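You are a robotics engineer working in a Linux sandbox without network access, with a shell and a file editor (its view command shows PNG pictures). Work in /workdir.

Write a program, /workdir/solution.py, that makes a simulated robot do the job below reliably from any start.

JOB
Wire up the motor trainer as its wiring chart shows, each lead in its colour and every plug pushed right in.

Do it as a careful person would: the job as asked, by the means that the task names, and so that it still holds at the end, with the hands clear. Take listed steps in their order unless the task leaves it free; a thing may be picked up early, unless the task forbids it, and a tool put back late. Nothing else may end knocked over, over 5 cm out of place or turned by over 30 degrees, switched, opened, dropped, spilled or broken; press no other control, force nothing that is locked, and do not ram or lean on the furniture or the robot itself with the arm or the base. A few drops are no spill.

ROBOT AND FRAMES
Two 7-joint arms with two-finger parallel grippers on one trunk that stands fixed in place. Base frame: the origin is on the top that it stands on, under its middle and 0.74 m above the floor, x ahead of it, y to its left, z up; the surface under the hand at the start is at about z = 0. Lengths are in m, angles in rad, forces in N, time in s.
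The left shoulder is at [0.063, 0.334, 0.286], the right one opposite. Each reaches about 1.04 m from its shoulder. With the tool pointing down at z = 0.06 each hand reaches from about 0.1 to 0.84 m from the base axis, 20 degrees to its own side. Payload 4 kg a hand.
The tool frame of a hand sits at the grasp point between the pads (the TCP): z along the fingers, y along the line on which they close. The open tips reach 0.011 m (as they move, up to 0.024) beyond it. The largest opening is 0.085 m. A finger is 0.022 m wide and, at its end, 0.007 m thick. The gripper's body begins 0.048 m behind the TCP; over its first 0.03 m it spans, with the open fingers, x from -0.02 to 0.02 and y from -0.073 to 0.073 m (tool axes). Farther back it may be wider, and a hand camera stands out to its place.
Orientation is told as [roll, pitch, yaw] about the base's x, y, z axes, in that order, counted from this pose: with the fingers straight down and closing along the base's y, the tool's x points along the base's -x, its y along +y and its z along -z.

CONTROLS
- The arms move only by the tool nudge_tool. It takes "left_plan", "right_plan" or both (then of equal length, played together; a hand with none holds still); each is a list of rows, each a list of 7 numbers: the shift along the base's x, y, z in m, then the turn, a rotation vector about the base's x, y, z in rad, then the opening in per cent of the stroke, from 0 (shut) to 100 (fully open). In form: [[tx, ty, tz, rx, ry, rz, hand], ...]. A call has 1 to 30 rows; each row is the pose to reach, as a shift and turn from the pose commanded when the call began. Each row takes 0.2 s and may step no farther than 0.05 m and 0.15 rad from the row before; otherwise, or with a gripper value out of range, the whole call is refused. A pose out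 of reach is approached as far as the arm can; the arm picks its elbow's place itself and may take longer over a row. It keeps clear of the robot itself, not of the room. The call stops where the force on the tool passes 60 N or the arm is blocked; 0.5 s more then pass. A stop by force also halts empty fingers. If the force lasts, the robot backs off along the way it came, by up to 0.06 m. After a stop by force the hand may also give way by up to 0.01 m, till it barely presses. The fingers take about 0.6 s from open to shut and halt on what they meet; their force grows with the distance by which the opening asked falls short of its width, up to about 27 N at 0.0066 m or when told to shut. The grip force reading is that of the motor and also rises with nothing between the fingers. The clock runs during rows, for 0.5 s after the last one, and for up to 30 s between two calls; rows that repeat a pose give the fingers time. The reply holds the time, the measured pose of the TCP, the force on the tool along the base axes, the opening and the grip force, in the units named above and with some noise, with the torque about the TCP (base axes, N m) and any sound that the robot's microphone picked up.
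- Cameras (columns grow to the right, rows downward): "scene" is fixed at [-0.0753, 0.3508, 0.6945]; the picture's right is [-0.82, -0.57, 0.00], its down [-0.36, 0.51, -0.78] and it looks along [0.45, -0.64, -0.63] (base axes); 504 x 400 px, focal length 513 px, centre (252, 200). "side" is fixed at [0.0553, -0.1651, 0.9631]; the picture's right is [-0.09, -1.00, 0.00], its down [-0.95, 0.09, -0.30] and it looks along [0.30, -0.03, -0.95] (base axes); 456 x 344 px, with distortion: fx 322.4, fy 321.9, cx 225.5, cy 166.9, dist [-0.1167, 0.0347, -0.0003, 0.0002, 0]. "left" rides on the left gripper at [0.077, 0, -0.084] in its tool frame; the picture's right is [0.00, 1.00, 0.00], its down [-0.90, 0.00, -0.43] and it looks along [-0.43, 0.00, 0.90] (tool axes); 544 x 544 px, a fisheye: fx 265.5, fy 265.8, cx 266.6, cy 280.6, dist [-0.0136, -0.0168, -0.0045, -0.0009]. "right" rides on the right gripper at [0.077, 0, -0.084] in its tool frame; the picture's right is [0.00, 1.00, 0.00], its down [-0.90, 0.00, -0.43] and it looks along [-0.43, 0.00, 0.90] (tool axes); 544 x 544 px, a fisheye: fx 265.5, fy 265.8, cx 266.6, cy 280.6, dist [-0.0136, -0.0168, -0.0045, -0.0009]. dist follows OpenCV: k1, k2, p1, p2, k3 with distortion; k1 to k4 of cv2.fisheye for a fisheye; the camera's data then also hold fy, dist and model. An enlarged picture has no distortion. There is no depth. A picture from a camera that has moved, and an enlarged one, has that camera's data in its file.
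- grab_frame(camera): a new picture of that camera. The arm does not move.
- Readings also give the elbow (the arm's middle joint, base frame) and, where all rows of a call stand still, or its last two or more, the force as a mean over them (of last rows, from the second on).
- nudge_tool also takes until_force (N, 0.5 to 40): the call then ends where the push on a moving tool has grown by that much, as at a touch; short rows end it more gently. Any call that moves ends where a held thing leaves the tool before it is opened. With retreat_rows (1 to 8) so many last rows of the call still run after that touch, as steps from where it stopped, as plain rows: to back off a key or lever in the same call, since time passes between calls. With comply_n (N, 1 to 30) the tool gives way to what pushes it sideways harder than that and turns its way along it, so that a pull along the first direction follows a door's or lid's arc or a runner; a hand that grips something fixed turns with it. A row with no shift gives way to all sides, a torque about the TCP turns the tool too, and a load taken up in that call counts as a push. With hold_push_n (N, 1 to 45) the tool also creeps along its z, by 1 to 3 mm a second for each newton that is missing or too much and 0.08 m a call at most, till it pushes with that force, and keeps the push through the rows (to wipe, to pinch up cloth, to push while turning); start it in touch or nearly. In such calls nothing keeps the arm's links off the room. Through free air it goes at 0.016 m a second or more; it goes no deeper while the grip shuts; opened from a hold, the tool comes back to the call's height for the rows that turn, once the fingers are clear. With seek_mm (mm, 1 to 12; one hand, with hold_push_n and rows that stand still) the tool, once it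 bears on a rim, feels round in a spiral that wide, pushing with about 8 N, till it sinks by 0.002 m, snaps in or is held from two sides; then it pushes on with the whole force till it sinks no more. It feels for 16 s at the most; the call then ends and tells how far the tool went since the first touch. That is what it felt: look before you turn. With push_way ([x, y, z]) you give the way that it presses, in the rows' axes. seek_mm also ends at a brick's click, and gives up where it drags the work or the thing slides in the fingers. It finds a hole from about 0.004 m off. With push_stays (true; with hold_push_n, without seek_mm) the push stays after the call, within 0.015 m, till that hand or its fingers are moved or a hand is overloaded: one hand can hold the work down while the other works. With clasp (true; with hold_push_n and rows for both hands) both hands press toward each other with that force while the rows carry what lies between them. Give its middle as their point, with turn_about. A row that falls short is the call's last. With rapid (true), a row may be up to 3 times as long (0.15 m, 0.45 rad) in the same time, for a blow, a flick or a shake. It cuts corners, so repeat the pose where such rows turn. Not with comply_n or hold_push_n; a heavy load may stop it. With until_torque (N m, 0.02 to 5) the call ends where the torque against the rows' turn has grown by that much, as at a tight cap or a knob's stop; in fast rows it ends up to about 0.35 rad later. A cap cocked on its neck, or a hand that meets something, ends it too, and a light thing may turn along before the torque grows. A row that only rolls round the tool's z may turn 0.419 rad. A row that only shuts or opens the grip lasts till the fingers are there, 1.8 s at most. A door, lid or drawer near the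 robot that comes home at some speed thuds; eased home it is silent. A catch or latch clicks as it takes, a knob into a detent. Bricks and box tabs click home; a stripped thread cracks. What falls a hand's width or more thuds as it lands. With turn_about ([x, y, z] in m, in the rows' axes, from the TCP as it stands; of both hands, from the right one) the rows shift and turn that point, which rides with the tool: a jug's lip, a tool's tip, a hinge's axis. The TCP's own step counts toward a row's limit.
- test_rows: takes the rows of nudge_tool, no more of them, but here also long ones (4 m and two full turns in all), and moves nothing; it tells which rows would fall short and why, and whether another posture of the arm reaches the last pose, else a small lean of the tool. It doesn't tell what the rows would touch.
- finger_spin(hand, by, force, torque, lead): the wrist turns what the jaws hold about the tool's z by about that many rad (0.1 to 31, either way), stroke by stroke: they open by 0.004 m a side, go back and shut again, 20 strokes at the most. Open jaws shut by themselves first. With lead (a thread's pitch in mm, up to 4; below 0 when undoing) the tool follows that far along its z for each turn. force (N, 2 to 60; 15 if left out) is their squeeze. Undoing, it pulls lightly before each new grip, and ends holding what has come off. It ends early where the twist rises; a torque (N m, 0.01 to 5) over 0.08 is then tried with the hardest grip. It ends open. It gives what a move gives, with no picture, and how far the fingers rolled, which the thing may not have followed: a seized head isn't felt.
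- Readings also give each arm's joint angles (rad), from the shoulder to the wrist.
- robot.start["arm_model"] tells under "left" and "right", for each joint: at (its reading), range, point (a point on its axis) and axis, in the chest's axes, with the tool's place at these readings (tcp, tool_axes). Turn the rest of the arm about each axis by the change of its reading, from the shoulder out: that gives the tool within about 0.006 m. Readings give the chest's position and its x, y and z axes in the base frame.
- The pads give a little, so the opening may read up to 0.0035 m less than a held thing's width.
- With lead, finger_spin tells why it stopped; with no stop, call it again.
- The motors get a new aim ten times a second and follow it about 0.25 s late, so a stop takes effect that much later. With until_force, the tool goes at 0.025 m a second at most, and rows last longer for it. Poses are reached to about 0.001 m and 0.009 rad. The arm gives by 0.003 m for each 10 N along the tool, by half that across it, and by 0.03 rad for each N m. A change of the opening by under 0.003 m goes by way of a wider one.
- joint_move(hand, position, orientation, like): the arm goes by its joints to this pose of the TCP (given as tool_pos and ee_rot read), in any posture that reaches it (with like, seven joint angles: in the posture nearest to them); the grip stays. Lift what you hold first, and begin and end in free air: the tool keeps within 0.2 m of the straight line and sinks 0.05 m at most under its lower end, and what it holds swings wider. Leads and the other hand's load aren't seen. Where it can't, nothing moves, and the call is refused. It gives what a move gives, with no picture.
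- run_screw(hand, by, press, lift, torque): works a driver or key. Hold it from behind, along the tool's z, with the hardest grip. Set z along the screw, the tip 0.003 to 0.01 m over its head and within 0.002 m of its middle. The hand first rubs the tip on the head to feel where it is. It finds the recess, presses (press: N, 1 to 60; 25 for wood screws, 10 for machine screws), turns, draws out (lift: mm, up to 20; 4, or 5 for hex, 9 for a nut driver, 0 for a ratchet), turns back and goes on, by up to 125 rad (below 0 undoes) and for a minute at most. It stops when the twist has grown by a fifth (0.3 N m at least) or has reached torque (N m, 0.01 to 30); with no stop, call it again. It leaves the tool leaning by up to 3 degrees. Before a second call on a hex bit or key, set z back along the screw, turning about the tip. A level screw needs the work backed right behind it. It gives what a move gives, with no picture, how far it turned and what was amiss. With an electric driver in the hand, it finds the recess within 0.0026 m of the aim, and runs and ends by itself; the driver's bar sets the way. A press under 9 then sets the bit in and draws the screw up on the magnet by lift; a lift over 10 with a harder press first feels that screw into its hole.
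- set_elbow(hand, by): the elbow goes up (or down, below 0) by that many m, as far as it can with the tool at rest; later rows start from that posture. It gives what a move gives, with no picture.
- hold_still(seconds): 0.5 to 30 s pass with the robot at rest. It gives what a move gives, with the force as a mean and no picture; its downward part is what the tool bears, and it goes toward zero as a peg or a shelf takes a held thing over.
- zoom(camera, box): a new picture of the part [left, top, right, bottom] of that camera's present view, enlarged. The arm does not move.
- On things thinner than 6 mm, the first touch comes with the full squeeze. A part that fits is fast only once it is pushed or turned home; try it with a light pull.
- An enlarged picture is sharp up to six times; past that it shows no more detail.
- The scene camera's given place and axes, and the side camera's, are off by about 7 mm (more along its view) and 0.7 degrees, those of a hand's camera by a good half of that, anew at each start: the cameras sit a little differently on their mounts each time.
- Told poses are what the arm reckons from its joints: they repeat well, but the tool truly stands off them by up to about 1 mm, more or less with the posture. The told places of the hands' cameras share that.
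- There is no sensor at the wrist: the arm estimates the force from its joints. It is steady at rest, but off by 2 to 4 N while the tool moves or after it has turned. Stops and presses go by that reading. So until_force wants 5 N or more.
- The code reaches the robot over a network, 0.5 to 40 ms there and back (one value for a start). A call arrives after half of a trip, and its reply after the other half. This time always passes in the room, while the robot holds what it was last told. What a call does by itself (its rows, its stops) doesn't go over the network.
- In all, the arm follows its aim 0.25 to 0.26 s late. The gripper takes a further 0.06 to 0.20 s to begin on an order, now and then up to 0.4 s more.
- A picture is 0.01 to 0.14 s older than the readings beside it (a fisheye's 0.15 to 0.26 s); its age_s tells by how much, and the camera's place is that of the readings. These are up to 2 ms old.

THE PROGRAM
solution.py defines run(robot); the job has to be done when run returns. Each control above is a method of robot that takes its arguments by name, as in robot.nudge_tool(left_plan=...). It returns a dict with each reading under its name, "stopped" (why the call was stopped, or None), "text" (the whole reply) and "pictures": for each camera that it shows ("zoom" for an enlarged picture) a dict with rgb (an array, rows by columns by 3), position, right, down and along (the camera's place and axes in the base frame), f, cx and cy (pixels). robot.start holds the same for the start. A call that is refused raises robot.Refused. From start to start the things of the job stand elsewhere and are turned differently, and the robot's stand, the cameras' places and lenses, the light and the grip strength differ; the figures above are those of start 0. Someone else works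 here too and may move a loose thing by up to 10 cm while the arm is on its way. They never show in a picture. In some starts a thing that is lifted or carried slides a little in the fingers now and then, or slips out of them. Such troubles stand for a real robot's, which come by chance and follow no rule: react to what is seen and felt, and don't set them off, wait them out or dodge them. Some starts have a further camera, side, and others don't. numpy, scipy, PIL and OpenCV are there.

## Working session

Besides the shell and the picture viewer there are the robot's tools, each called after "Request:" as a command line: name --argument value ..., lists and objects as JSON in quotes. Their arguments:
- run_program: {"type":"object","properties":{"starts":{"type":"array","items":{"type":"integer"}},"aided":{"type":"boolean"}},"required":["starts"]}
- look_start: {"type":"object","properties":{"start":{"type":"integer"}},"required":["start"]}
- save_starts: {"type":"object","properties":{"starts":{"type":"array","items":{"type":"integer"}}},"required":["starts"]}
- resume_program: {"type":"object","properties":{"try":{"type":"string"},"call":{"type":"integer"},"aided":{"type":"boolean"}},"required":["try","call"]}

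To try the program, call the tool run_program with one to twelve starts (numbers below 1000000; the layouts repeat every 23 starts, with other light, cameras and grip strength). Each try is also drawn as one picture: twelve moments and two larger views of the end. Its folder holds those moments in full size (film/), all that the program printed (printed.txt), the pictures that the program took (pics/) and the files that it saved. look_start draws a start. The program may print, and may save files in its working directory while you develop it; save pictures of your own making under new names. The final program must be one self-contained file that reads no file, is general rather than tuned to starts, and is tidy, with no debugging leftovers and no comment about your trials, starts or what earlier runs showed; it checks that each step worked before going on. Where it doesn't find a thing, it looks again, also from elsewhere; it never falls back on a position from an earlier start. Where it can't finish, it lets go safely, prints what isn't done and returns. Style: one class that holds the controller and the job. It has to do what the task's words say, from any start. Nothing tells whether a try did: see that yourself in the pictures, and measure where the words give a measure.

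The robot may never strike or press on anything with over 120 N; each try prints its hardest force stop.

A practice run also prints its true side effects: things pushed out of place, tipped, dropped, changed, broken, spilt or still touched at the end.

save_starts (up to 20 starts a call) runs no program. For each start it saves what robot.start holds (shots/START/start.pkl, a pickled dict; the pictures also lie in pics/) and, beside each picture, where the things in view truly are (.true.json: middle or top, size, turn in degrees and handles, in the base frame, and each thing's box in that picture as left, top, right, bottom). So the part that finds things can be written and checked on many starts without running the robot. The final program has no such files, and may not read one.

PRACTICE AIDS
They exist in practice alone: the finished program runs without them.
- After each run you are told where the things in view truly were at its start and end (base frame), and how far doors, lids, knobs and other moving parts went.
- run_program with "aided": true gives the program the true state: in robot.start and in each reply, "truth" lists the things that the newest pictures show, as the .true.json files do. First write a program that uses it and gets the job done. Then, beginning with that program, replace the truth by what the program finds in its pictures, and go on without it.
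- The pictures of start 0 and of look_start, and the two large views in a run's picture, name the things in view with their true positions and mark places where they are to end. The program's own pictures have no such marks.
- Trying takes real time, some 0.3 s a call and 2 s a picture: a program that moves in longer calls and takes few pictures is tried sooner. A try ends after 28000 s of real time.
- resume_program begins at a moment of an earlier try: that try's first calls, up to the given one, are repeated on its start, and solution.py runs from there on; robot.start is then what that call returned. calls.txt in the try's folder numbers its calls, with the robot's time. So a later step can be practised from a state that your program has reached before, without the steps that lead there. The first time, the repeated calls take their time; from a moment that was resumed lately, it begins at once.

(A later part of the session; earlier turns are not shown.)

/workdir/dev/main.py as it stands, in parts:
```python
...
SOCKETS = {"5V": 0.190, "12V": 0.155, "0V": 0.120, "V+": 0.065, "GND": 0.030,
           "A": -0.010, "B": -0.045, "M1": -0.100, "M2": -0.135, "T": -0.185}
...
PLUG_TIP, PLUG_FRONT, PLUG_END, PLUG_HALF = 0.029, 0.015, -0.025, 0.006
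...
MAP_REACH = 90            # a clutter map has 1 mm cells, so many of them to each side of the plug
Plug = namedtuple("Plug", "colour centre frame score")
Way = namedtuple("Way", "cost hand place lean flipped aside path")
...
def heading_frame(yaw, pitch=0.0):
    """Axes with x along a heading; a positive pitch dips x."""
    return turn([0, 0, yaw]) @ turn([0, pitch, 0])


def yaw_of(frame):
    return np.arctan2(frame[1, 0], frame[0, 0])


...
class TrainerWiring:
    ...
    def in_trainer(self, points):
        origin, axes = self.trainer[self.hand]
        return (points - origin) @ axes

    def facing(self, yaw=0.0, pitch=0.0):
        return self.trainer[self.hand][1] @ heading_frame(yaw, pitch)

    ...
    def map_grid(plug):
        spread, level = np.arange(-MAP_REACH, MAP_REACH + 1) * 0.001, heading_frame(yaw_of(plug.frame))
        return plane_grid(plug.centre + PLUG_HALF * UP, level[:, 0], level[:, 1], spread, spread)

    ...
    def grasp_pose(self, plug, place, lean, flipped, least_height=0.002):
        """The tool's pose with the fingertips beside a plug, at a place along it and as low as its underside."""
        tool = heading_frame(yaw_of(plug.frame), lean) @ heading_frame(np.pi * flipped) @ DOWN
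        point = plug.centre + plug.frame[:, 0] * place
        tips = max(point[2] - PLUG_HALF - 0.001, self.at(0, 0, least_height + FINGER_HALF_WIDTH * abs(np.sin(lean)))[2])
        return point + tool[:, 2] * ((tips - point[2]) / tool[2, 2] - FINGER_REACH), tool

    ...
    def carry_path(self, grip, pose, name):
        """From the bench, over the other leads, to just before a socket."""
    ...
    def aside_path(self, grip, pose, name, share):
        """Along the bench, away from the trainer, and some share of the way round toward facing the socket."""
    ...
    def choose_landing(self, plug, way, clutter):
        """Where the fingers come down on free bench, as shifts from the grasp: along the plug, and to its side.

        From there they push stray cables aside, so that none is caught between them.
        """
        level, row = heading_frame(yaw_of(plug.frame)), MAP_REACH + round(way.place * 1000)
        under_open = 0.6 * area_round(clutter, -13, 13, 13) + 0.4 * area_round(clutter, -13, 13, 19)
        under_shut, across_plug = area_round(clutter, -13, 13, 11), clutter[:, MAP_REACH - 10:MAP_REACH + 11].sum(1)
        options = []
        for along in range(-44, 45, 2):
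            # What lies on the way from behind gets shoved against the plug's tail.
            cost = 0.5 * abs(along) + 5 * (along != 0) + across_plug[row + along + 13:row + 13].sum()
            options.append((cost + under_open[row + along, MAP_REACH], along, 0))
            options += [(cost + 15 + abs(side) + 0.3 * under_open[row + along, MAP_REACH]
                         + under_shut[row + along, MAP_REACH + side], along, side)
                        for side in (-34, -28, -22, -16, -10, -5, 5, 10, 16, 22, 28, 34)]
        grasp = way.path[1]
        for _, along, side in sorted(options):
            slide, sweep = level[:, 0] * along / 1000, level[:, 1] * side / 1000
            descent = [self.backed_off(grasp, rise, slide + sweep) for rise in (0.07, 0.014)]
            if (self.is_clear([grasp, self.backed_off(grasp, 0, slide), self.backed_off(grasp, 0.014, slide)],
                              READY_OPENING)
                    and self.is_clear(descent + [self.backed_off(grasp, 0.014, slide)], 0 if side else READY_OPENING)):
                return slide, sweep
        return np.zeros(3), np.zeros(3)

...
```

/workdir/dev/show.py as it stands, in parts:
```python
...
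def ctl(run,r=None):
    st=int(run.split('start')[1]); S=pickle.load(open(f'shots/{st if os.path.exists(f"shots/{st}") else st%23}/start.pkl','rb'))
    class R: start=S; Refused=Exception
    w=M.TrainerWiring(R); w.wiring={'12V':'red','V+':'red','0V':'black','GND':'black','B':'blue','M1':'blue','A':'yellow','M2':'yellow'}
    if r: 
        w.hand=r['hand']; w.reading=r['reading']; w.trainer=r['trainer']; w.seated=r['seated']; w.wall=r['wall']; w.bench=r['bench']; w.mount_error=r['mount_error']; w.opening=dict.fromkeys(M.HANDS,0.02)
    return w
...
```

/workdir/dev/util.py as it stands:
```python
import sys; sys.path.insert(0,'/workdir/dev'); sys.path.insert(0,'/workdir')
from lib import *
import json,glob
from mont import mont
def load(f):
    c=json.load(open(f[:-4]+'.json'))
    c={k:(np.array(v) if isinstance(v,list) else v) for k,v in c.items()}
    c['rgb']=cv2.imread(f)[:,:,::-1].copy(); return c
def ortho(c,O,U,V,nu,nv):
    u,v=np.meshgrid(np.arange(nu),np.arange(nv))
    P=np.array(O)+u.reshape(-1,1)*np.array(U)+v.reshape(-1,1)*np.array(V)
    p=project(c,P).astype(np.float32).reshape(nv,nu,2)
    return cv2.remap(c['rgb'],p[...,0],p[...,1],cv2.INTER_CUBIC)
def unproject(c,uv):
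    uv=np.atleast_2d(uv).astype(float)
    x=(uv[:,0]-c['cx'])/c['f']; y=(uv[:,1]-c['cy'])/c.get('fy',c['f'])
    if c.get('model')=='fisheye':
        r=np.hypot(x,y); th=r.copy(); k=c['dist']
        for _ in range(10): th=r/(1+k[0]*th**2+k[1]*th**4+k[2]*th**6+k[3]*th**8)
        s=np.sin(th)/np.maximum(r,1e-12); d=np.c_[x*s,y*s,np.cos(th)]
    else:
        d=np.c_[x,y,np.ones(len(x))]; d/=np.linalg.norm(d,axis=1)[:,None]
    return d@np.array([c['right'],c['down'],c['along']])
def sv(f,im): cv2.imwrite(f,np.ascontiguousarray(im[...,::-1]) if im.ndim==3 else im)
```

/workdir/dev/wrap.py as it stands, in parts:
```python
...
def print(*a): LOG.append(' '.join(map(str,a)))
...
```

```bash
cd /workdir; cat dev/t29.py; echo ------; cat dev/t27.py; echo ------; cat dev/wrap.py; cat dev/mk.sh
```

```text
"""picks from under a seated lead: sweep side against the side of the target, and what followed"""
from show import *
import re,collections
rows=collections.defaultdict(list)
for run in sorted(sum((glob.glob('runs/'+g) for g in sys.argv[1:]),[])):
    try: rec,log=pickle.load(open(run+'/rec.pkl','rb'))
    except Exception: continue
    L=open(run+'/log.txt').read().split('\n'); n=0; info={}
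    for i,l in enumerate(L):
        m=re.match(r'   #(\d+)',l)
        if m: n=int(m.group(1))
        if l.startswith('MOVE') and '->' in l: name=re.search(r'-> (\S+)',l).group(1)
        if l.startswith('  WAY'):
            j=next((k for k in range(i+1,len(L)) if L[k].startswith(('setback','the '))),len(L)-1)
            ex=[k for k in range(i,j) if L[k].startswith('  exit')]
            F=max([np.linalg.norm(eval(re.search(r'F (\[.*?\])',L[k]).group(1))[:2]) for k in range(ex[0]+1,min(ex[0]+3,j)) if ' F [' in L[k]],default=0) if ex else -1
            info[n]=(name,eval(re.search(r'\(.*\)',l).group(0)),eval(l.split('landing')[1]),L[j],F)
    for r in rec:
        if r['kind']!='clutter' or r['n'] not in info: continue
        w=ctl(run,r); plug=M.Plug(*r['plug']); name,way,land,res,F=info[r['n']]
        x,y,_=w.in_trainer(plug.centre)
        over=[s for s in w.seated if abs(y-M.SOCKETS[s])<0.015]
        if not over or x<-0.11 or way[4] is not None or F<0: continue
        side=np.sign(land[1]*plug.frame[1,1]*(M.SOCKETS[name]-y))
        rows[side].append(f"{run[5:8]}/{int(run.split('start')[1])%23}:{name}({x*1000:.0f},{(y-M.SOCKETS[over[0]])*1000:.0f}) {land[1]:.0f} F{F:.0f}{'' if 'snapped' in res else ' SETBACK'}")
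for k,v in rows.items(): print({1:'landed on target side',-1:'landed on far side',0:'no sweep'}[int(k)],len(v),sum('SETBACK' in s for s in v),'\n  ',' | '.join(v))
------
"""landings with the stretch of cable behind seated plugs counted as rigid"""
from show import *
import re
for run in sorted(sum((glob.glob('runs/'+g) for g in sys.argv[1:]),[]),key=lambda r:int(r.split('start')[1])%23):
    rec,log=pickle.load(open(run+'/rec.pkl','rb')); L=open(run+'/log.txt').read().split('\n'); o=[]
    ways={}; n=0
    for l in L:
        m=re.match(r'   #(\d+)',l)
        if m: n=int(m.group(1))
        if l.startswith('  WAY'): ways[n]=eval(re.search(r'\(.*\)',l).group(0))
    for r in rec:
        if r['kind']!='clutter' or r['n'] not in ways: continue
        w=ctl(run,r); plug,c=M.Plug(*r['plug']),r['clutter']; hand,place,lean,flipped,aside=ways[r['n']]
        x,y,_=np.moveaxis(w.in_trainer(w.map_grid(plug)),-1,0); c2=c.copy()
        for name in w.seated: c2[(np.abs(y-M.SOCKETS[name])<0.002)&(x>-0.065)&(x<0)]=4
        way=M.Way(0,hand,place,lean,flipped,aside,[None,w.grasp_pose(plug,place,lean,flipped)])
        res=[]
        for cc in (c,c2):
            a,b=w.choose_landing(plug,way,cc); e=w.choose_exit(plug,way,cc)
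            res.append((*np.round(plug.frame.T@(a+b)*1000)[:2].astype(int).tolist(),'x',*np.round(plug.frame.T@e*1000)[:2].astype(int).tolist()))
        if res[0]!=res[1]: o.append(f"#{r['n']} {plug.colour[:3]}{np.round(w.in_trainer(plug.centre)[:2]*1000).astype(int).tolist()} {res[0]}->{res[1]}".replace("'",""))
    if o: print(int(run.split('start')[1])%23,run[5:8]+run[14:],' | '.join(o))
------


# ======================= development wrapper (not part of the final program)
import pickle, time, traceback, builtins
LOG=[]
def print(*a): LOG.append(' '.join(map(str,a)))
class Spy:
    def __init__(s, robot):
        s.r=robot; s.start=robot.start; s.Refused=robot.Refused; s.n=0; s.truth=robot.start.get('truth'); s.log=[]
    def __getattr__(s,name):
        def call(**kw):
            try: r=getattr(s.r,name)(**kw)
            except s.Refused as e:
                print('   REFUSED',name,e); raise
            s.n+=1
            if r.get('truth'): s.truth=r['truth']
            if 't' in r:
                h=kw.get('hand') or ('left' if 'left_plan' in kw else 'right')
                ex=[l[:150] for l in r['text'].split('\n') if not l.startswith(('t:','left_','right_','chest','head pan','left joints','right joints'))]
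                op={k:v for k,v in kw.items() if k in('until_force','seek_mm')}
                print(f'   #{s.n} {name[:5]} {h[0]} t={r["t"]}',r[h+'_tool_pos'],r[h+'_ee_rot'],'F',r[h+'_wrist_force'],'w',r[h+'_grip_width'],op or '',('q',r[h+'_joint angles'],np.round(kw['like'],2).tolist()) if name=='joint_move' else '',ex or '')
            else: print(f'   #{s.n} {name}')
            s.log.append((s.n,name,kw,{k:v for k,v in r.items() if k!='pictures'}))
            return r
        return call
def f3(v,k=1000,d=1): return np.round(np.array(v)*k,d).tolist()
class Dbg(TrainerWiring):
    rec=[]
    def keep(s,kind,**kw):
        def slim(v):
            if isinstance(v,dict) and 'rgb' in v: return {**{k:x for k,x in v.items() if k not in('tone','hidden')},'rgb':cv2.imencode('.png',v['rgb'].astype(np.uint8))[1],'hidden':cv2.imencode('.png',v['hidden'])[1],'base':np.log(v['rgb'][0,0]+6)-v['tone'][0,0]}
            if isinstance(v,(list,tuple)): return [slim(x) for x in v]
            return v
        s.rec.append(dict(kind=kind,n=s.robot.n,hand=s.hand,reading={k:v for k,v in s.reading.items() if k!='pictures'},trainer=dict(s.trainer),seated=set(s.seated),truth=s.robot.truth,wall=s.wall,bench=dict(s.bench),mount_error=dict(s.mount_error),**{k:slim(v) for k,v in kw.items()}))
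    def near(s,colour,centre,frame):
        T=[t for t in s.robot.truth or [] if t['name']==colour+' plug']
        if not T: return ''
        c=centre+frame[:,0]*0.002; t=min(T,key=lambda t:np.linalg.norm(t['centre']-c))
        return f"err {f3(frame.T@(c-t['centre']))} yaw {np.degrees(yaw_of(frame)):.1f}/{t['yaw']+90} pitch {-np.degrees(np.arcsin(frame[2,0])):.1f}/{90-t['tilt']} z {t['foot_top_z']}"
    def find_dots(s,view):
        d=super().find_dots(view); s.keep('dots',view={**view,'tone':np.log(view['rgb']+6)}); print('  dots',len(d),s.match_terminals(d)); return d
    def find_wall(s):
        super().find_wall(); print('wall',round(s.wall,3))
    def calibrate(s,hand,shift):
        print('coarse',f3(s.trainer[hand][0]),yaw_of(s.trainer[hand][1]))
        super().calibrate(hand,shift); print('CAL',s.hand,f3(s.trainer[s.hand][0]),round(yaw_of(s.trainer[s.hand][1]),4),f3(s.mount_error[s.hand]))
    def find_plugs(s,views,*a,**k):
        r=super().find_plugs(views,*a,**k); s.keep('find',views=views,args=a,out=r)
        if len(views)>1:
            for p in r: print('  found',p.colour,round(p.score,2),f3(s.in_trainer(p.centre)[:2],d=0),s.near(*p[:3]))
        return r
    def examine(s,plug):
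        s.fits=[]
        try: p,c=super().examine(plug)
        finally:
            for n in (1,2):
                F=[f for f in s.fits if len(f[0])==n and f[2].colour==plug.colour and np.linalg.norm(f[2].centre-plug.centre)<0.03]
                if F:
                    v,a,r=max(F,key=lambda f:f[2].score); s.keep('fit',views=v,args=a,out=r); print(f'  fit{n} {r.colour} score {r.score:.2f}',f3(s.in_trainer(r.centre)),s.near(*r[:3]))
        s.keep('clutter',plug=p,clutter=c); return p,c
    fits=[]
    def fit_plug(s,views,*a,**k):
        r=super().fit_plug(views,*a,**k); s.fits=s.fits[-80:]+[(list(views),a,r)]; return r
    def measure_grip(s,view,colour,grip,*k):
        s.fits=[]
        try: return super().measure_grip(view,colour,grip,*k)
        finally:
            v,a,r=max(s.fits,key=lambda f:f[2].score); s.keep('fit',views=v,args=a,out=r,held=True); print(f'  held {r.colour} score {r.score:.2f}',s.near(*r[:3]))
    def look_at_socket(s,name):
        s.fits=[]; o=super().look_at_socket(name)
        v,a,r=max(s.fits,key=lambda f:f[2].score); s.keep('fit',views=v,args=a,out=r,socket=name); print(f'  socket {name} score {r.score:.2f}',f3(s.in_trainer(r.centre)-[-PLUG_FRONT,SOCKETS[name],SOCKET_HEIGHT]),s.near(*r[:3])); return o
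    def choose_move(s):
        t=time.process_time(); mv=super().choose_move()
        if not mv: print('MOVE none'); return mv
        p,n,w=mv; print('MOVE',p.colour,f3(s.in_trainer(p.centre)[:2],d=0),'yaw %.0f'%np.degrees(yaw_of(p.frame)),'->',n,'hind %.2f'%s.hindrance(p,n),'cost %.2f'%w.cost,w[1:-1],'%.1fs'%(time.process_time()-t)); return p,n,w
    def choose_landing(s,plug,way,c):
        a,b=super().choose_landing(plug,way,c); print('  WAY %.2f'%way.cost,way[1:-1],'landing',f3(plug.frame.T@(a+b),d=0)[:2]); return a,b
    def choose_exit(s,plug,way,c):
        a=super().choose_exit(plug,way,c); print('  exit',f3(plug.frame.T@a,d=0)[:2]); return a
    def line_up(s,name,grip,*k):
        h,g=super().line_up(name,grip,*k); print('  lineup hole',f3(h-s.socket(name)),'grip',f3(grip[0]),'->',f3(g[0]),'turn',f3(turn_between(grip[1],g[1]),57.3)); return h,g
    def insert(s,name,grip,*k):
        super().insert(name,grip,*k); print('  depth',f3(s.depth(grip,s.socket(name))))
def run(robot):
    spy=Spy(robot); d=Dbg(spy)
    try: d.run()
    finally:
        pickle.dump((d.rec,spy.log),open('rec.pkl','wb')); open('log.txt','w').write('\n'.join(LOG)+'\n')
        builtins.print('\n'.join(l[:110] for l in LOG if l.startswith(('setback','not done','all eight')) or 'another push' in l or 'make room' in l)[-900:], '| seeks',sum('seek_mm' in l for l in LOG),'pops',sum('pop' in l for l in LOG),'refused',sum('REFUSED' in l for l in LOG),'leant',sum('leant' in l or 'blocked' in l for l in LOG))
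#!/bin/bash
cd /workdir; cat dev/main.py dev/wrap.py > solution.py; python3 -m py_compile solution.py
```

```bash
cd /workdir; python3 dev/t29.py '02[2-9]_*' '031_*' 2>&1 | cut -c1-1500; cat dev/show.py | head -40
```

```text
no sweep 7 1 
   023/5:0V(-79,-2) 0 F3 | 023/13:A(-89,-15) -0 F2 | 025/13:A(-89,-15) -0 F1 | 027/5:0V(-87,-14) -0 F3 | 028/12:B(-74,12) 0 F1 | 028/7:GND(-81,-14) 0 F2 | 029/5:GND(-30,-10) -0 F3 SETBACK
landed on far side 13 4 
   023/12:GND(-48,7) 5 F1 | 025/5:0V(-51,12) 16 F2 | 026/5:0V(-51,12) 16 F2 SETBACK | 026/5:0V(-52,12) 16 F1 | 026/13:A(-89,-15) -5 F3 | 026/13:A(-89,-15) -5 F0 | 026/13:A(-89,-15) -5 F1 | 027/9:GND(-54,9) 10 F2 | 027/9:GND(-60,2) 16 F6 SETBACK | 028/18:V+(-52,-6) -16 F1 | 028/9:B(-67,4) 10 F9 SETBACK | 028/9:M1(-63,11) 22 F11 SETBACK | 029/9:B(-68,4) 10 F2
landed on target side 8 0 
   027/9:B(-68,5) -22 F2 | 027/9:M1(-77,-9) -16 F2 | 027/9:B(-61,7) -22 F2 | 027/5:12V(-67,3) 16 F1 | 028/18:GND(-54,-3) -10 F2 | 029/9:B(-61,-0) -16 F1 | 029/9:12V(-53,14) 5 F2 | 031/5:12V(-67,5) 16 F1
"""show.py RUN n1 n2 ... : montage of recorded views (by call number) with fits drawn"""
from util import *
import main as M
def fat(v):
    v=dict(v); v['rgb']=cv2.imdecode(v['rgb'],1).astype(np.float32); v['hidden']=cv2.imdecode(v['hidden'],0); v['tone']=np.log(v['rgb']+6)-v['base']; return v
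def draw(v,fits=(),gain=None):
    g=gain or 160/np.percentile(v['rgb'],70)
    im=np.clip(v['rgb']*g,0,255).astype(np.uint8).copy(); im[v['hidden']>0,1]//=2
    for c,f in fits:
        p,n,m=M.plug_outline({**v},c,f)
        for u in M.project(v,c+p@f.T): cv2.circle(im,tuple(np.round(u*16).astype(int)),12,(0,255,0),-1,shift=4)
    return im[...,::-1]
def getrun(k):
    run=glob.glob(f'runs/{k}')[0] if glob.glob(f'runs/{k}') else glob.glob(f'runs/{k}*')[0]
    return (run,*pickle.load(open(run+'/rec.pkl','rb')))
def ctl(run,r=None):
    st=int(run.split('start')[1]); S=pickle.load(open(f'shots/{st if os.path.exists(f"shots/{st}") else st%23}/start.pkl','rb'))
    class R: start=S; Refused=Exception
    w=M.TrainerWiring(R); w.wiring={'12V':'red','V+':'red','0V':'black','GND':'black','B':'blue','M1':'blue','A':'yellow','M2':'yellow'}
    if r: 
        w.hand=r['hand']; w.reading=r['reading']; w.trainer=r['trainer']; w.seated=r['seated']; w.wall=r['wall']; w.bench=r['bench']; w.mount_error=r['mount_error']; w.opening=dict.fromkeys(M.HANDS,0.02)
    return w
import os
if __name__=='__main__':
    run,rec,log=getrun(sys.argv[1])
    ims=[];lab=[]
    for n in map(int,sys.argv[2:]):
        for r in [r for r in rec if r['n']==n]:
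            if r['kind']=='fit': ims.append(draw(fat(r['views'][-1]),[r['out'][1:3]])); lab.append(f"{n} fit{len(r['views'])}")
            if r['kind']=='find' and len(r['views'])>1:
                for v in r['views']: ims.append(draw(fat(v),[p[1:3] for p in r['out']])); lab.append(f"{n} find")
            if r['kind']=='clutter': ims.append(cv2.resize((r['clutter']*60+(r['clutter']>0)*15).astype(np.uint8)[...,None].repeat(3,2),(544,544),interpolation=0)); lab.append(f'{n} clutter')
    mont(ims,'v/a.png',3 if len(ims)>4 else 2,1,lab)
```

```bash
cd /workdir; python3 - <<'E'
s=open('dev/main.py').read()
old='''        From there they push stray cables aside, so that none is caught between them.
        """
        level, row = heading_frame(yaw_of(plug.frame)), MAP_REACH + round(way.place * 1000)
'''
new='''        From there they push stray cables aside, so that none is caught between them.  A seated plug's cable that
        hangs over the plug is pushed away from where the plug is to go, so that the fingers don't hook it.
        """
        level, row = heading_frame(yaw_of(plug.frame)), MAP_REACH + round(way.place * 1000)
        (x, y, _), grasp, leftward = self.in_trainer(plug.centre), way.path[1], self.facing()[:, 1]
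        overhung = x > -0.08 and any(abs(y - SOCKETS[name]) < 2 * PLUG_HALF for name in self.seated)
        onward = overhung * ((way.path[-2][0] - grasp[0]) @ leftward) * (level[:, 1] @ leftward)
'''
assert old in s; s=s.replace(old,new)
old='''                         + under_shut[row + along, MAP_REACH + side], along, side)
                        for side in (-34, -28, -22, -16, -10, -5, 5, 10, 16, 22, 28, 34)]
        grasp = way.path[1]
'''
new='''                         + under_shut[row + along, MAP_REACH + side] + 100 * (side * onward < 0), along, side)
                        for side in (-34, -28, -22, -16, -10, -5, 5, 10, 16, 22, 28, 34)]
'''
assert old in s; s=s.replace(old,new)
open('dev/main.py','w').write(s)
E
cat > dev/t30.py <<'E'
"""landings: old program against new"""
from show import *
import re, main_030 as O
for run in sorted(sum((glob.glob('runs/'+g) for g in sys.argv[1:]),[]),key=lambda r:int(r.split('start')[1])%23):
    try: rec,log=pickle.load(open(run+'/rec.pkl','rb'))
    except Exception: continue
    L=open(run+'/log.txt').read().split('\n'); o=[]
    ways={}; n=0
    for i,l in enumerate(L):
        m=re.match(r'   #(\d+)',l)
        if m: n=int(m.group(1))
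        if l.startswith('MOVE') and '->' in l: name=re.search(r'-> (\S+)',l).group(1)
        if l.startswith('  WAY'):
            j=next((k for k in range(i+1,len(L)) if L[k].startswith(('setback','the '))),len(L)-1)
            ways[n]=(name,eval(re.search(r'\(.*\)',l).group(0)),'snapped' in L[j])
    for r in rec:
        if r['kind']!='clutter' or r['n'] not in ways: continue
        w=ctl(run,r); plug,c=M.Plug(*r['plug']),r['clutter'].copy(); name,(hand,place,lean,flipped,aside),ok=ways[r['n']]
        x,y,_=np.moveaxis(w.in_trainer(w.map_grid(plug)),-1,0)
        for s in w.seated: c[(np.abs(y-M.SOCKETS[s])<0.002)&(x>-0.065)&(x<0)]=4
        g=w.grasp_pose(plug,place,lean,flipped); grip=g[1].T@(plug.centre-g[0]),g[1].T@plug.frame
        path=[None,g]+(w.carry_path(grip,g,name) if aside is None else w.aside_path(grip,g,name,aside))+[None]
        way=M.Way(0,hand,place,lean,flipped,aside,path)
        res=[]
        for f in (O.TrainerWiring.choose_landing,M.TrainerWiring.choose_landing):
            a,b=f(w,plug,way,c); res.append(np.round(plug.frame.T@(a+b)*1000)[:2].astype(int).tolist())
        if res[0]!=res[1]: o.append(f"#{r['n']} {plug.colour[:3]}>{name}{np.round(w.in_trainer(plug.centre)[:2]*1000).astype(int).tolist()} as{aside} {res[0]}->{res[1]} {'ok' if ok else 'SETBACK'}")
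    if o: print(int(run.split('start')[1])%23,run[5:8]+run[14:],' | '.join(o))
E
python3 dev/t30.py '02[2-9]_*' '031_*' 2>&1 | cut -c1-400
```

```text
5 02315967 #224 bla>0V[-59, 161] as1.0 [12, -22]->[12, 22] SETBACK
5 027403931 #224 bla>0V[-59, 161] as1.0 [12, -22]->[12, 22] SETBACK
5 025731520 #224 bla>0V[-51, 167] asNone [0, 16]->[0, -28] ok
5 026215745 #240 bla>0V[-52, 167] asNone [0, 16]->[0, -28] ok
5 026108542 #224 bla>0V[-51, 167] asNone [0, 16]->[0, -28] SETBACK
6 0286 #259 yel>A[-34, -140] as1.0 [-6, -5]->[-26, 28] SETBACK
9 0289 #169 blu>B[-67, 34] asNone [0, 10]->[0, -22] SETBACK | #477 blu>M1[-63, 1] asNone [0, 22]->[0, -28] SETBACK
9 027314097 #125 bla>GND[-60, 67] asNone [0, 16]->[0, -16] SETBACK
9 0299 #169 blu>B[-68, 34] asNone [0, 10]->[0, -22] ok
12 02812 #102 bla>GND[-48, 160] asNone [0, 28]->[0, -16] SETBACK
12 023298529 #232 bla>GND[-47, 160] asNone [0, 28]->[-2, -22] SETBACK | #266 bla>GND[-48, 162] asNone [0, 16]->[0, -28] ok
18 02818 #257 red>V+[-31, -4] as1.0 [0, -10]->[-14, 34] SETBACK | #279 red>V+[-52, 24] asNone [0, -16]->[0, 28] ok
```

```bash
cd /workdir; for p in "028_start12 102" "023_start298529 232" "023_start298529 266" "027_start314097 125"; do set -- $p; echo "== $1 $2"; awk -v n="#$2 " 'index($0,n){f=1} f{print; if(/^setback|^the /){exit}}' runs/$1/log.txt | sed -E 's/\[[-0-9., ]+\] \[[-0-9., ]+\] F/F/' | cut -c1-150 | head -24; done
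```

```text
== 028_start12 102
   #102 zoom
  fit1 black score 0.69 [-48.1, 160.2, 5.4] err [0.5, 1.1, -1.6] yaw 34.9/34.0 pitch 0.7/0 z [-0.001, 0.016]
  fit2 black score 0.73 [-47.9, 160.4, 9.3] err [0.9, 1.2, 2.4] yaw 35.1/34.0 pitch -4.2/0 z [-0.001, 0.016]
  WAY 2.72 ('left', -0.013, -0.15, False, None) landing [0.0, 28.0]
   #103 joint l t=188.7 F [3.5, 3.5, 1.2] w 0.02  ('q', [0.668, 0.435, -0.368, 1.962, 0.415, 0.824, 1.227], [0.69, 0.43, -0.34, 1.97, 0.4, 0.82, 1.24]
   #104 nudge l t=190.2 F [0.7, 2.3, 0.8] w 0.0   
   #105 nudge l t=192.1 F [-0.3, -0.6, -0.1] w 0.0 {'until_force': 6}  
   #106 nudge l t=193.8 F [-2.0, 1.0, 0.6] w 0.0 {'until_force': 7}  
   #107 nudge l t=194.9 F [-2.0, 3.2, -0.6] w 0.0195   
   #108 nudge l t=196.4 F [-4.5, 2.4, 2.8] w 0.0203 {'until_force': 6}  ["stopped in row 3 (left hand): the force on the tool changed by as much as wa
   #109 nudge l t=197.1 F [-3.2, 0.1, 2.2] w 0.0211 {'until_force': 6}  
   #110 nudge l t=198.4 F [-0.8, -1.6, 0.0] w 0.0   
   #111 nudge l t=199.5 F [-6.3, 2.9, 1.1] w 0.0192   
setback: the fingers don't hold the black plug alone
== 023_start298529 232
   #232 zoom
  fit1 black score 0.86 [-47.0, 160.4, 4.9] 
  fit2 black score 0.82 [-47.0, 160.2, 7.9] 
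  WAY 1.32 ('left', -0.013, 0.0, False, None) landing [-0.0, 28.0]
   #233 joint l t=351.1 F [-0.4, 2.2, 1.3] w 0.02  ('q', [0.572, 0.426, -0.265, 1.943, 0.15, 0.789, 1.637], [0.59, 0.42, -0.24, 1.94, 0.14, 0.79, 1.64
   #234 nudge l t=352.6 F [-2.1, 1.0, 0.8] w 0.0   
   #235 nudge l t=354.5 F [2.8, -0.2, 0.0] w 0.0 {'until_force': 6}  
   #236 nudge l t=356.5 F [-4.1, 4.0, -1.1] w 0.0 {'until_force': 7}  ["stopped in row 6 (left hand): the force on the tool changed by as much as was 
   #237 nudge l t=357.4 F [-3.8, 1.2, 0.9] w 0.0 {'until_force': 7}  
   #238 nudge l t=360.0 F [-4.8, 1.8, 1.5] w 0.0195   
   #239 nudge l t=361.1 F [-2.7, 2.6, 1.4] w 0.02 {'until_force': 6}  ["stopped in row 3 (left hand): the force on the tool changed by as much as was 
   #240 nudge l t=362.1 F [-1.8, 1.8, 1.0] w 0.02 {'until_force': 6}  ["stopped in row 2 (left hand): the force on the tool changed by as much as was 
setback: the fingers met something beside the plug
== 023_start298529 266
   #266 zoom
  fit1 black score 0.99 [-47.7, 162.1, 4.4] 
  fit2 black score 0.97 [-48.0, 161.8, 6.7] 
  WAY 1.65 ('right', -0.007, -0.3, False, None) landing [-0.0, 5.0]
   #267 joint r t=391.4 F [-1.4, -1.8, 1.3] w 0.02  ('q', [0.578, 0.487, -0.688, 2.032, 0.857, 0.637, 1.855], [0.59, 0.49, -0.68, 2.03, 0.86, 0.64, 1.
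   #268 nudge r t=392.9 F [-1.1, -0.9, 2.4] w 0.0   
   #269 nudge r t=394.8 F [-0.1, 0.5, -0.5] w 0.0 {'until_force': 6}  
   #270 nudge r t=395.7 F [-1.3, 0.0, 0.5] w 0.0 {'until_force': 7}  
   #271 nudge r t=397.0 F [-2.5, 1.3, -0.3] w 0.0195   
   #272 nudge r t=398.3 F [-1.8, 0.7, 0.7] w 0.0195 {'until_force': 6}  ["stopped in row 3 (right hand): the force on the tool changed by as much as w
   #273 nudge r t=399.2 F [-5.6, 1.8, 3.4] w 0.02 {'until_force': 6}  
   #274 nudge r t=400.5 F [-5.4, 0.7, 6.4] w 0.0112   
  exit [-0.0, 8.0]
   #275 nudge r t=405.1 F [-1.4, 0.5, 0.5] w 0.0112   
   #276 nudge r t=406.2 F [-1.4, 0.1, 0.7] w 0.0112   
   #277 zoom
  held black score 0.56 
  lineup hole [0.0, 0.7, 0.9] grip [-6.1, 0.0, 30.1] -> [-7.7, 1.6, 30.5] turn [-0.3, -0.5, -1.0]
   #278 nudge r t=407.4 F [-1.2, 0.6, 0.0] w 0.0112   
   #279 nudge r t=409.7 F [-15.3, 0.9, 1.4] w 0.0112 {'until_force': 16}  ['heard: snap']
   #280 nudge r t=410.8 F [-22.2, 1.0, 4.4] w 0.0109   
  depth 16.4
   #281 nudge r t=411.9 F [-2.4, 1.4, 3.7] w 0.0   
   #282 nudge r t=413.7 F [-0.7, 0.2, -0.6] w 0.02   
== 027_start314097 125
   #125 zoom
  fit1 black score 0.78 [-59.3, 67.2, 6.2] 
  fit2 black score 0.85 [-59.6, 67.3, 7.6] 
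  WAY 1.22 ('left', -0.004, 0.0, False, None) landing [-0.0, 16.0]
   #126 joint l t=207.7 F [0.4, -0.5, 0.8] w 0.02  ('q', [0.473, 0.628, -0.691, 1.731, 0.478, 0.96, 2.033], [0.48, 0.62, -0.68, 1.73, 0.46, 0.95, 2.05
   #127 nudge l t=209.2 F [0.3, -0.8, 2.0] w 0.0   
   #128 nudge l t=211.2 F [-0.3, 0.4, -0.9] w 0.0 {'until_force': 6}  
   #129 nudge l t=212.5 F [-0.5, 0.4, -1.2] w 0.0 {'until_force': 7}  
   #130 nudge l t=213.6 F [0.4, 0.9, -0.6] w 0.0195   
   #131 nudge l t=214.7 F [-1.0, 1.7, 0.5] w 0.02 {'until_force': 6}  
   #132 nudge l t=215.8 F [-2.0, -1.3, 0.6] w 0.012   
  exit [0.0, -16.0]
   #133 nudge l t=218.7 F [-5.5, 0.0, 1.7] w 0.012   
   #134 nudge l t=219.8 F [-4.9, 0.4, 2.4] w 0.012   
   #135 zoom
  held black score 0.09 
setback: the black plug isn't seen as it should lie between the fingers
```

```bash
cd /workdir; python3 - <<'E'
s=open('dev/main.py').read()
old='''        overhung = x > -0.08 and any(abs(y - SOCKETS[name]) < 2 * PLUG_HALF for name in self.seated)
'''
new='''        overhung = way.aside is None and x > -0.08 and any(abs(y - SOCKETS[name]) < 0.009 for name in self.seated)
'''
assert old in s; s=s.replace(old,new)
open('dev/main.py','w').write(s)
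E
python3 dev/t30.py '02[2-9]_*' '031_*' 2>&1 | cut -c1-300; bash dev/mk.sh
python3 - <<'E'
import glob,random
used={int(r.split('start')[1]) for r in glob.glob('/workdir/runs/*start*')}
random.seed(32)
o=[]
for l in (5,9,12)*4:
    while True:
        n=random.randrange(1000,43000)*23+l
        if n not in used: break
    o.append(n)
print(o)
E
```

```text
9 0289 #169 blu>B[-67, 34] asNone [0, 10]->[0, -22] SETBACK
9 027314097 #125 bla>GND[-60, 67] asNone [0, 16]->[0, -16] SETBACK
9 0299 #169 blu>B[-68, 34] asNone [0, 10]->[0, -22] ok
12 02812 #102 bla>GND[-48, 160] asNone [0, 28]->[0, -16] SETBACK
12 023298529 #232 bla>GND[-47, 160] asNone [0, 28]->[-2, -22] SETBACK | #266 bla>GND[-48, 162] asNone [0, 16]->[0, -28] ok
18 02818 #279 red>V+[-52, 24] asNone [0, -16]->[0, 28] ok
[139684, 344986, 241029, 479900, 381441, 771018, 59644, 81107, 174099, 512445, 790128, 520939]
```

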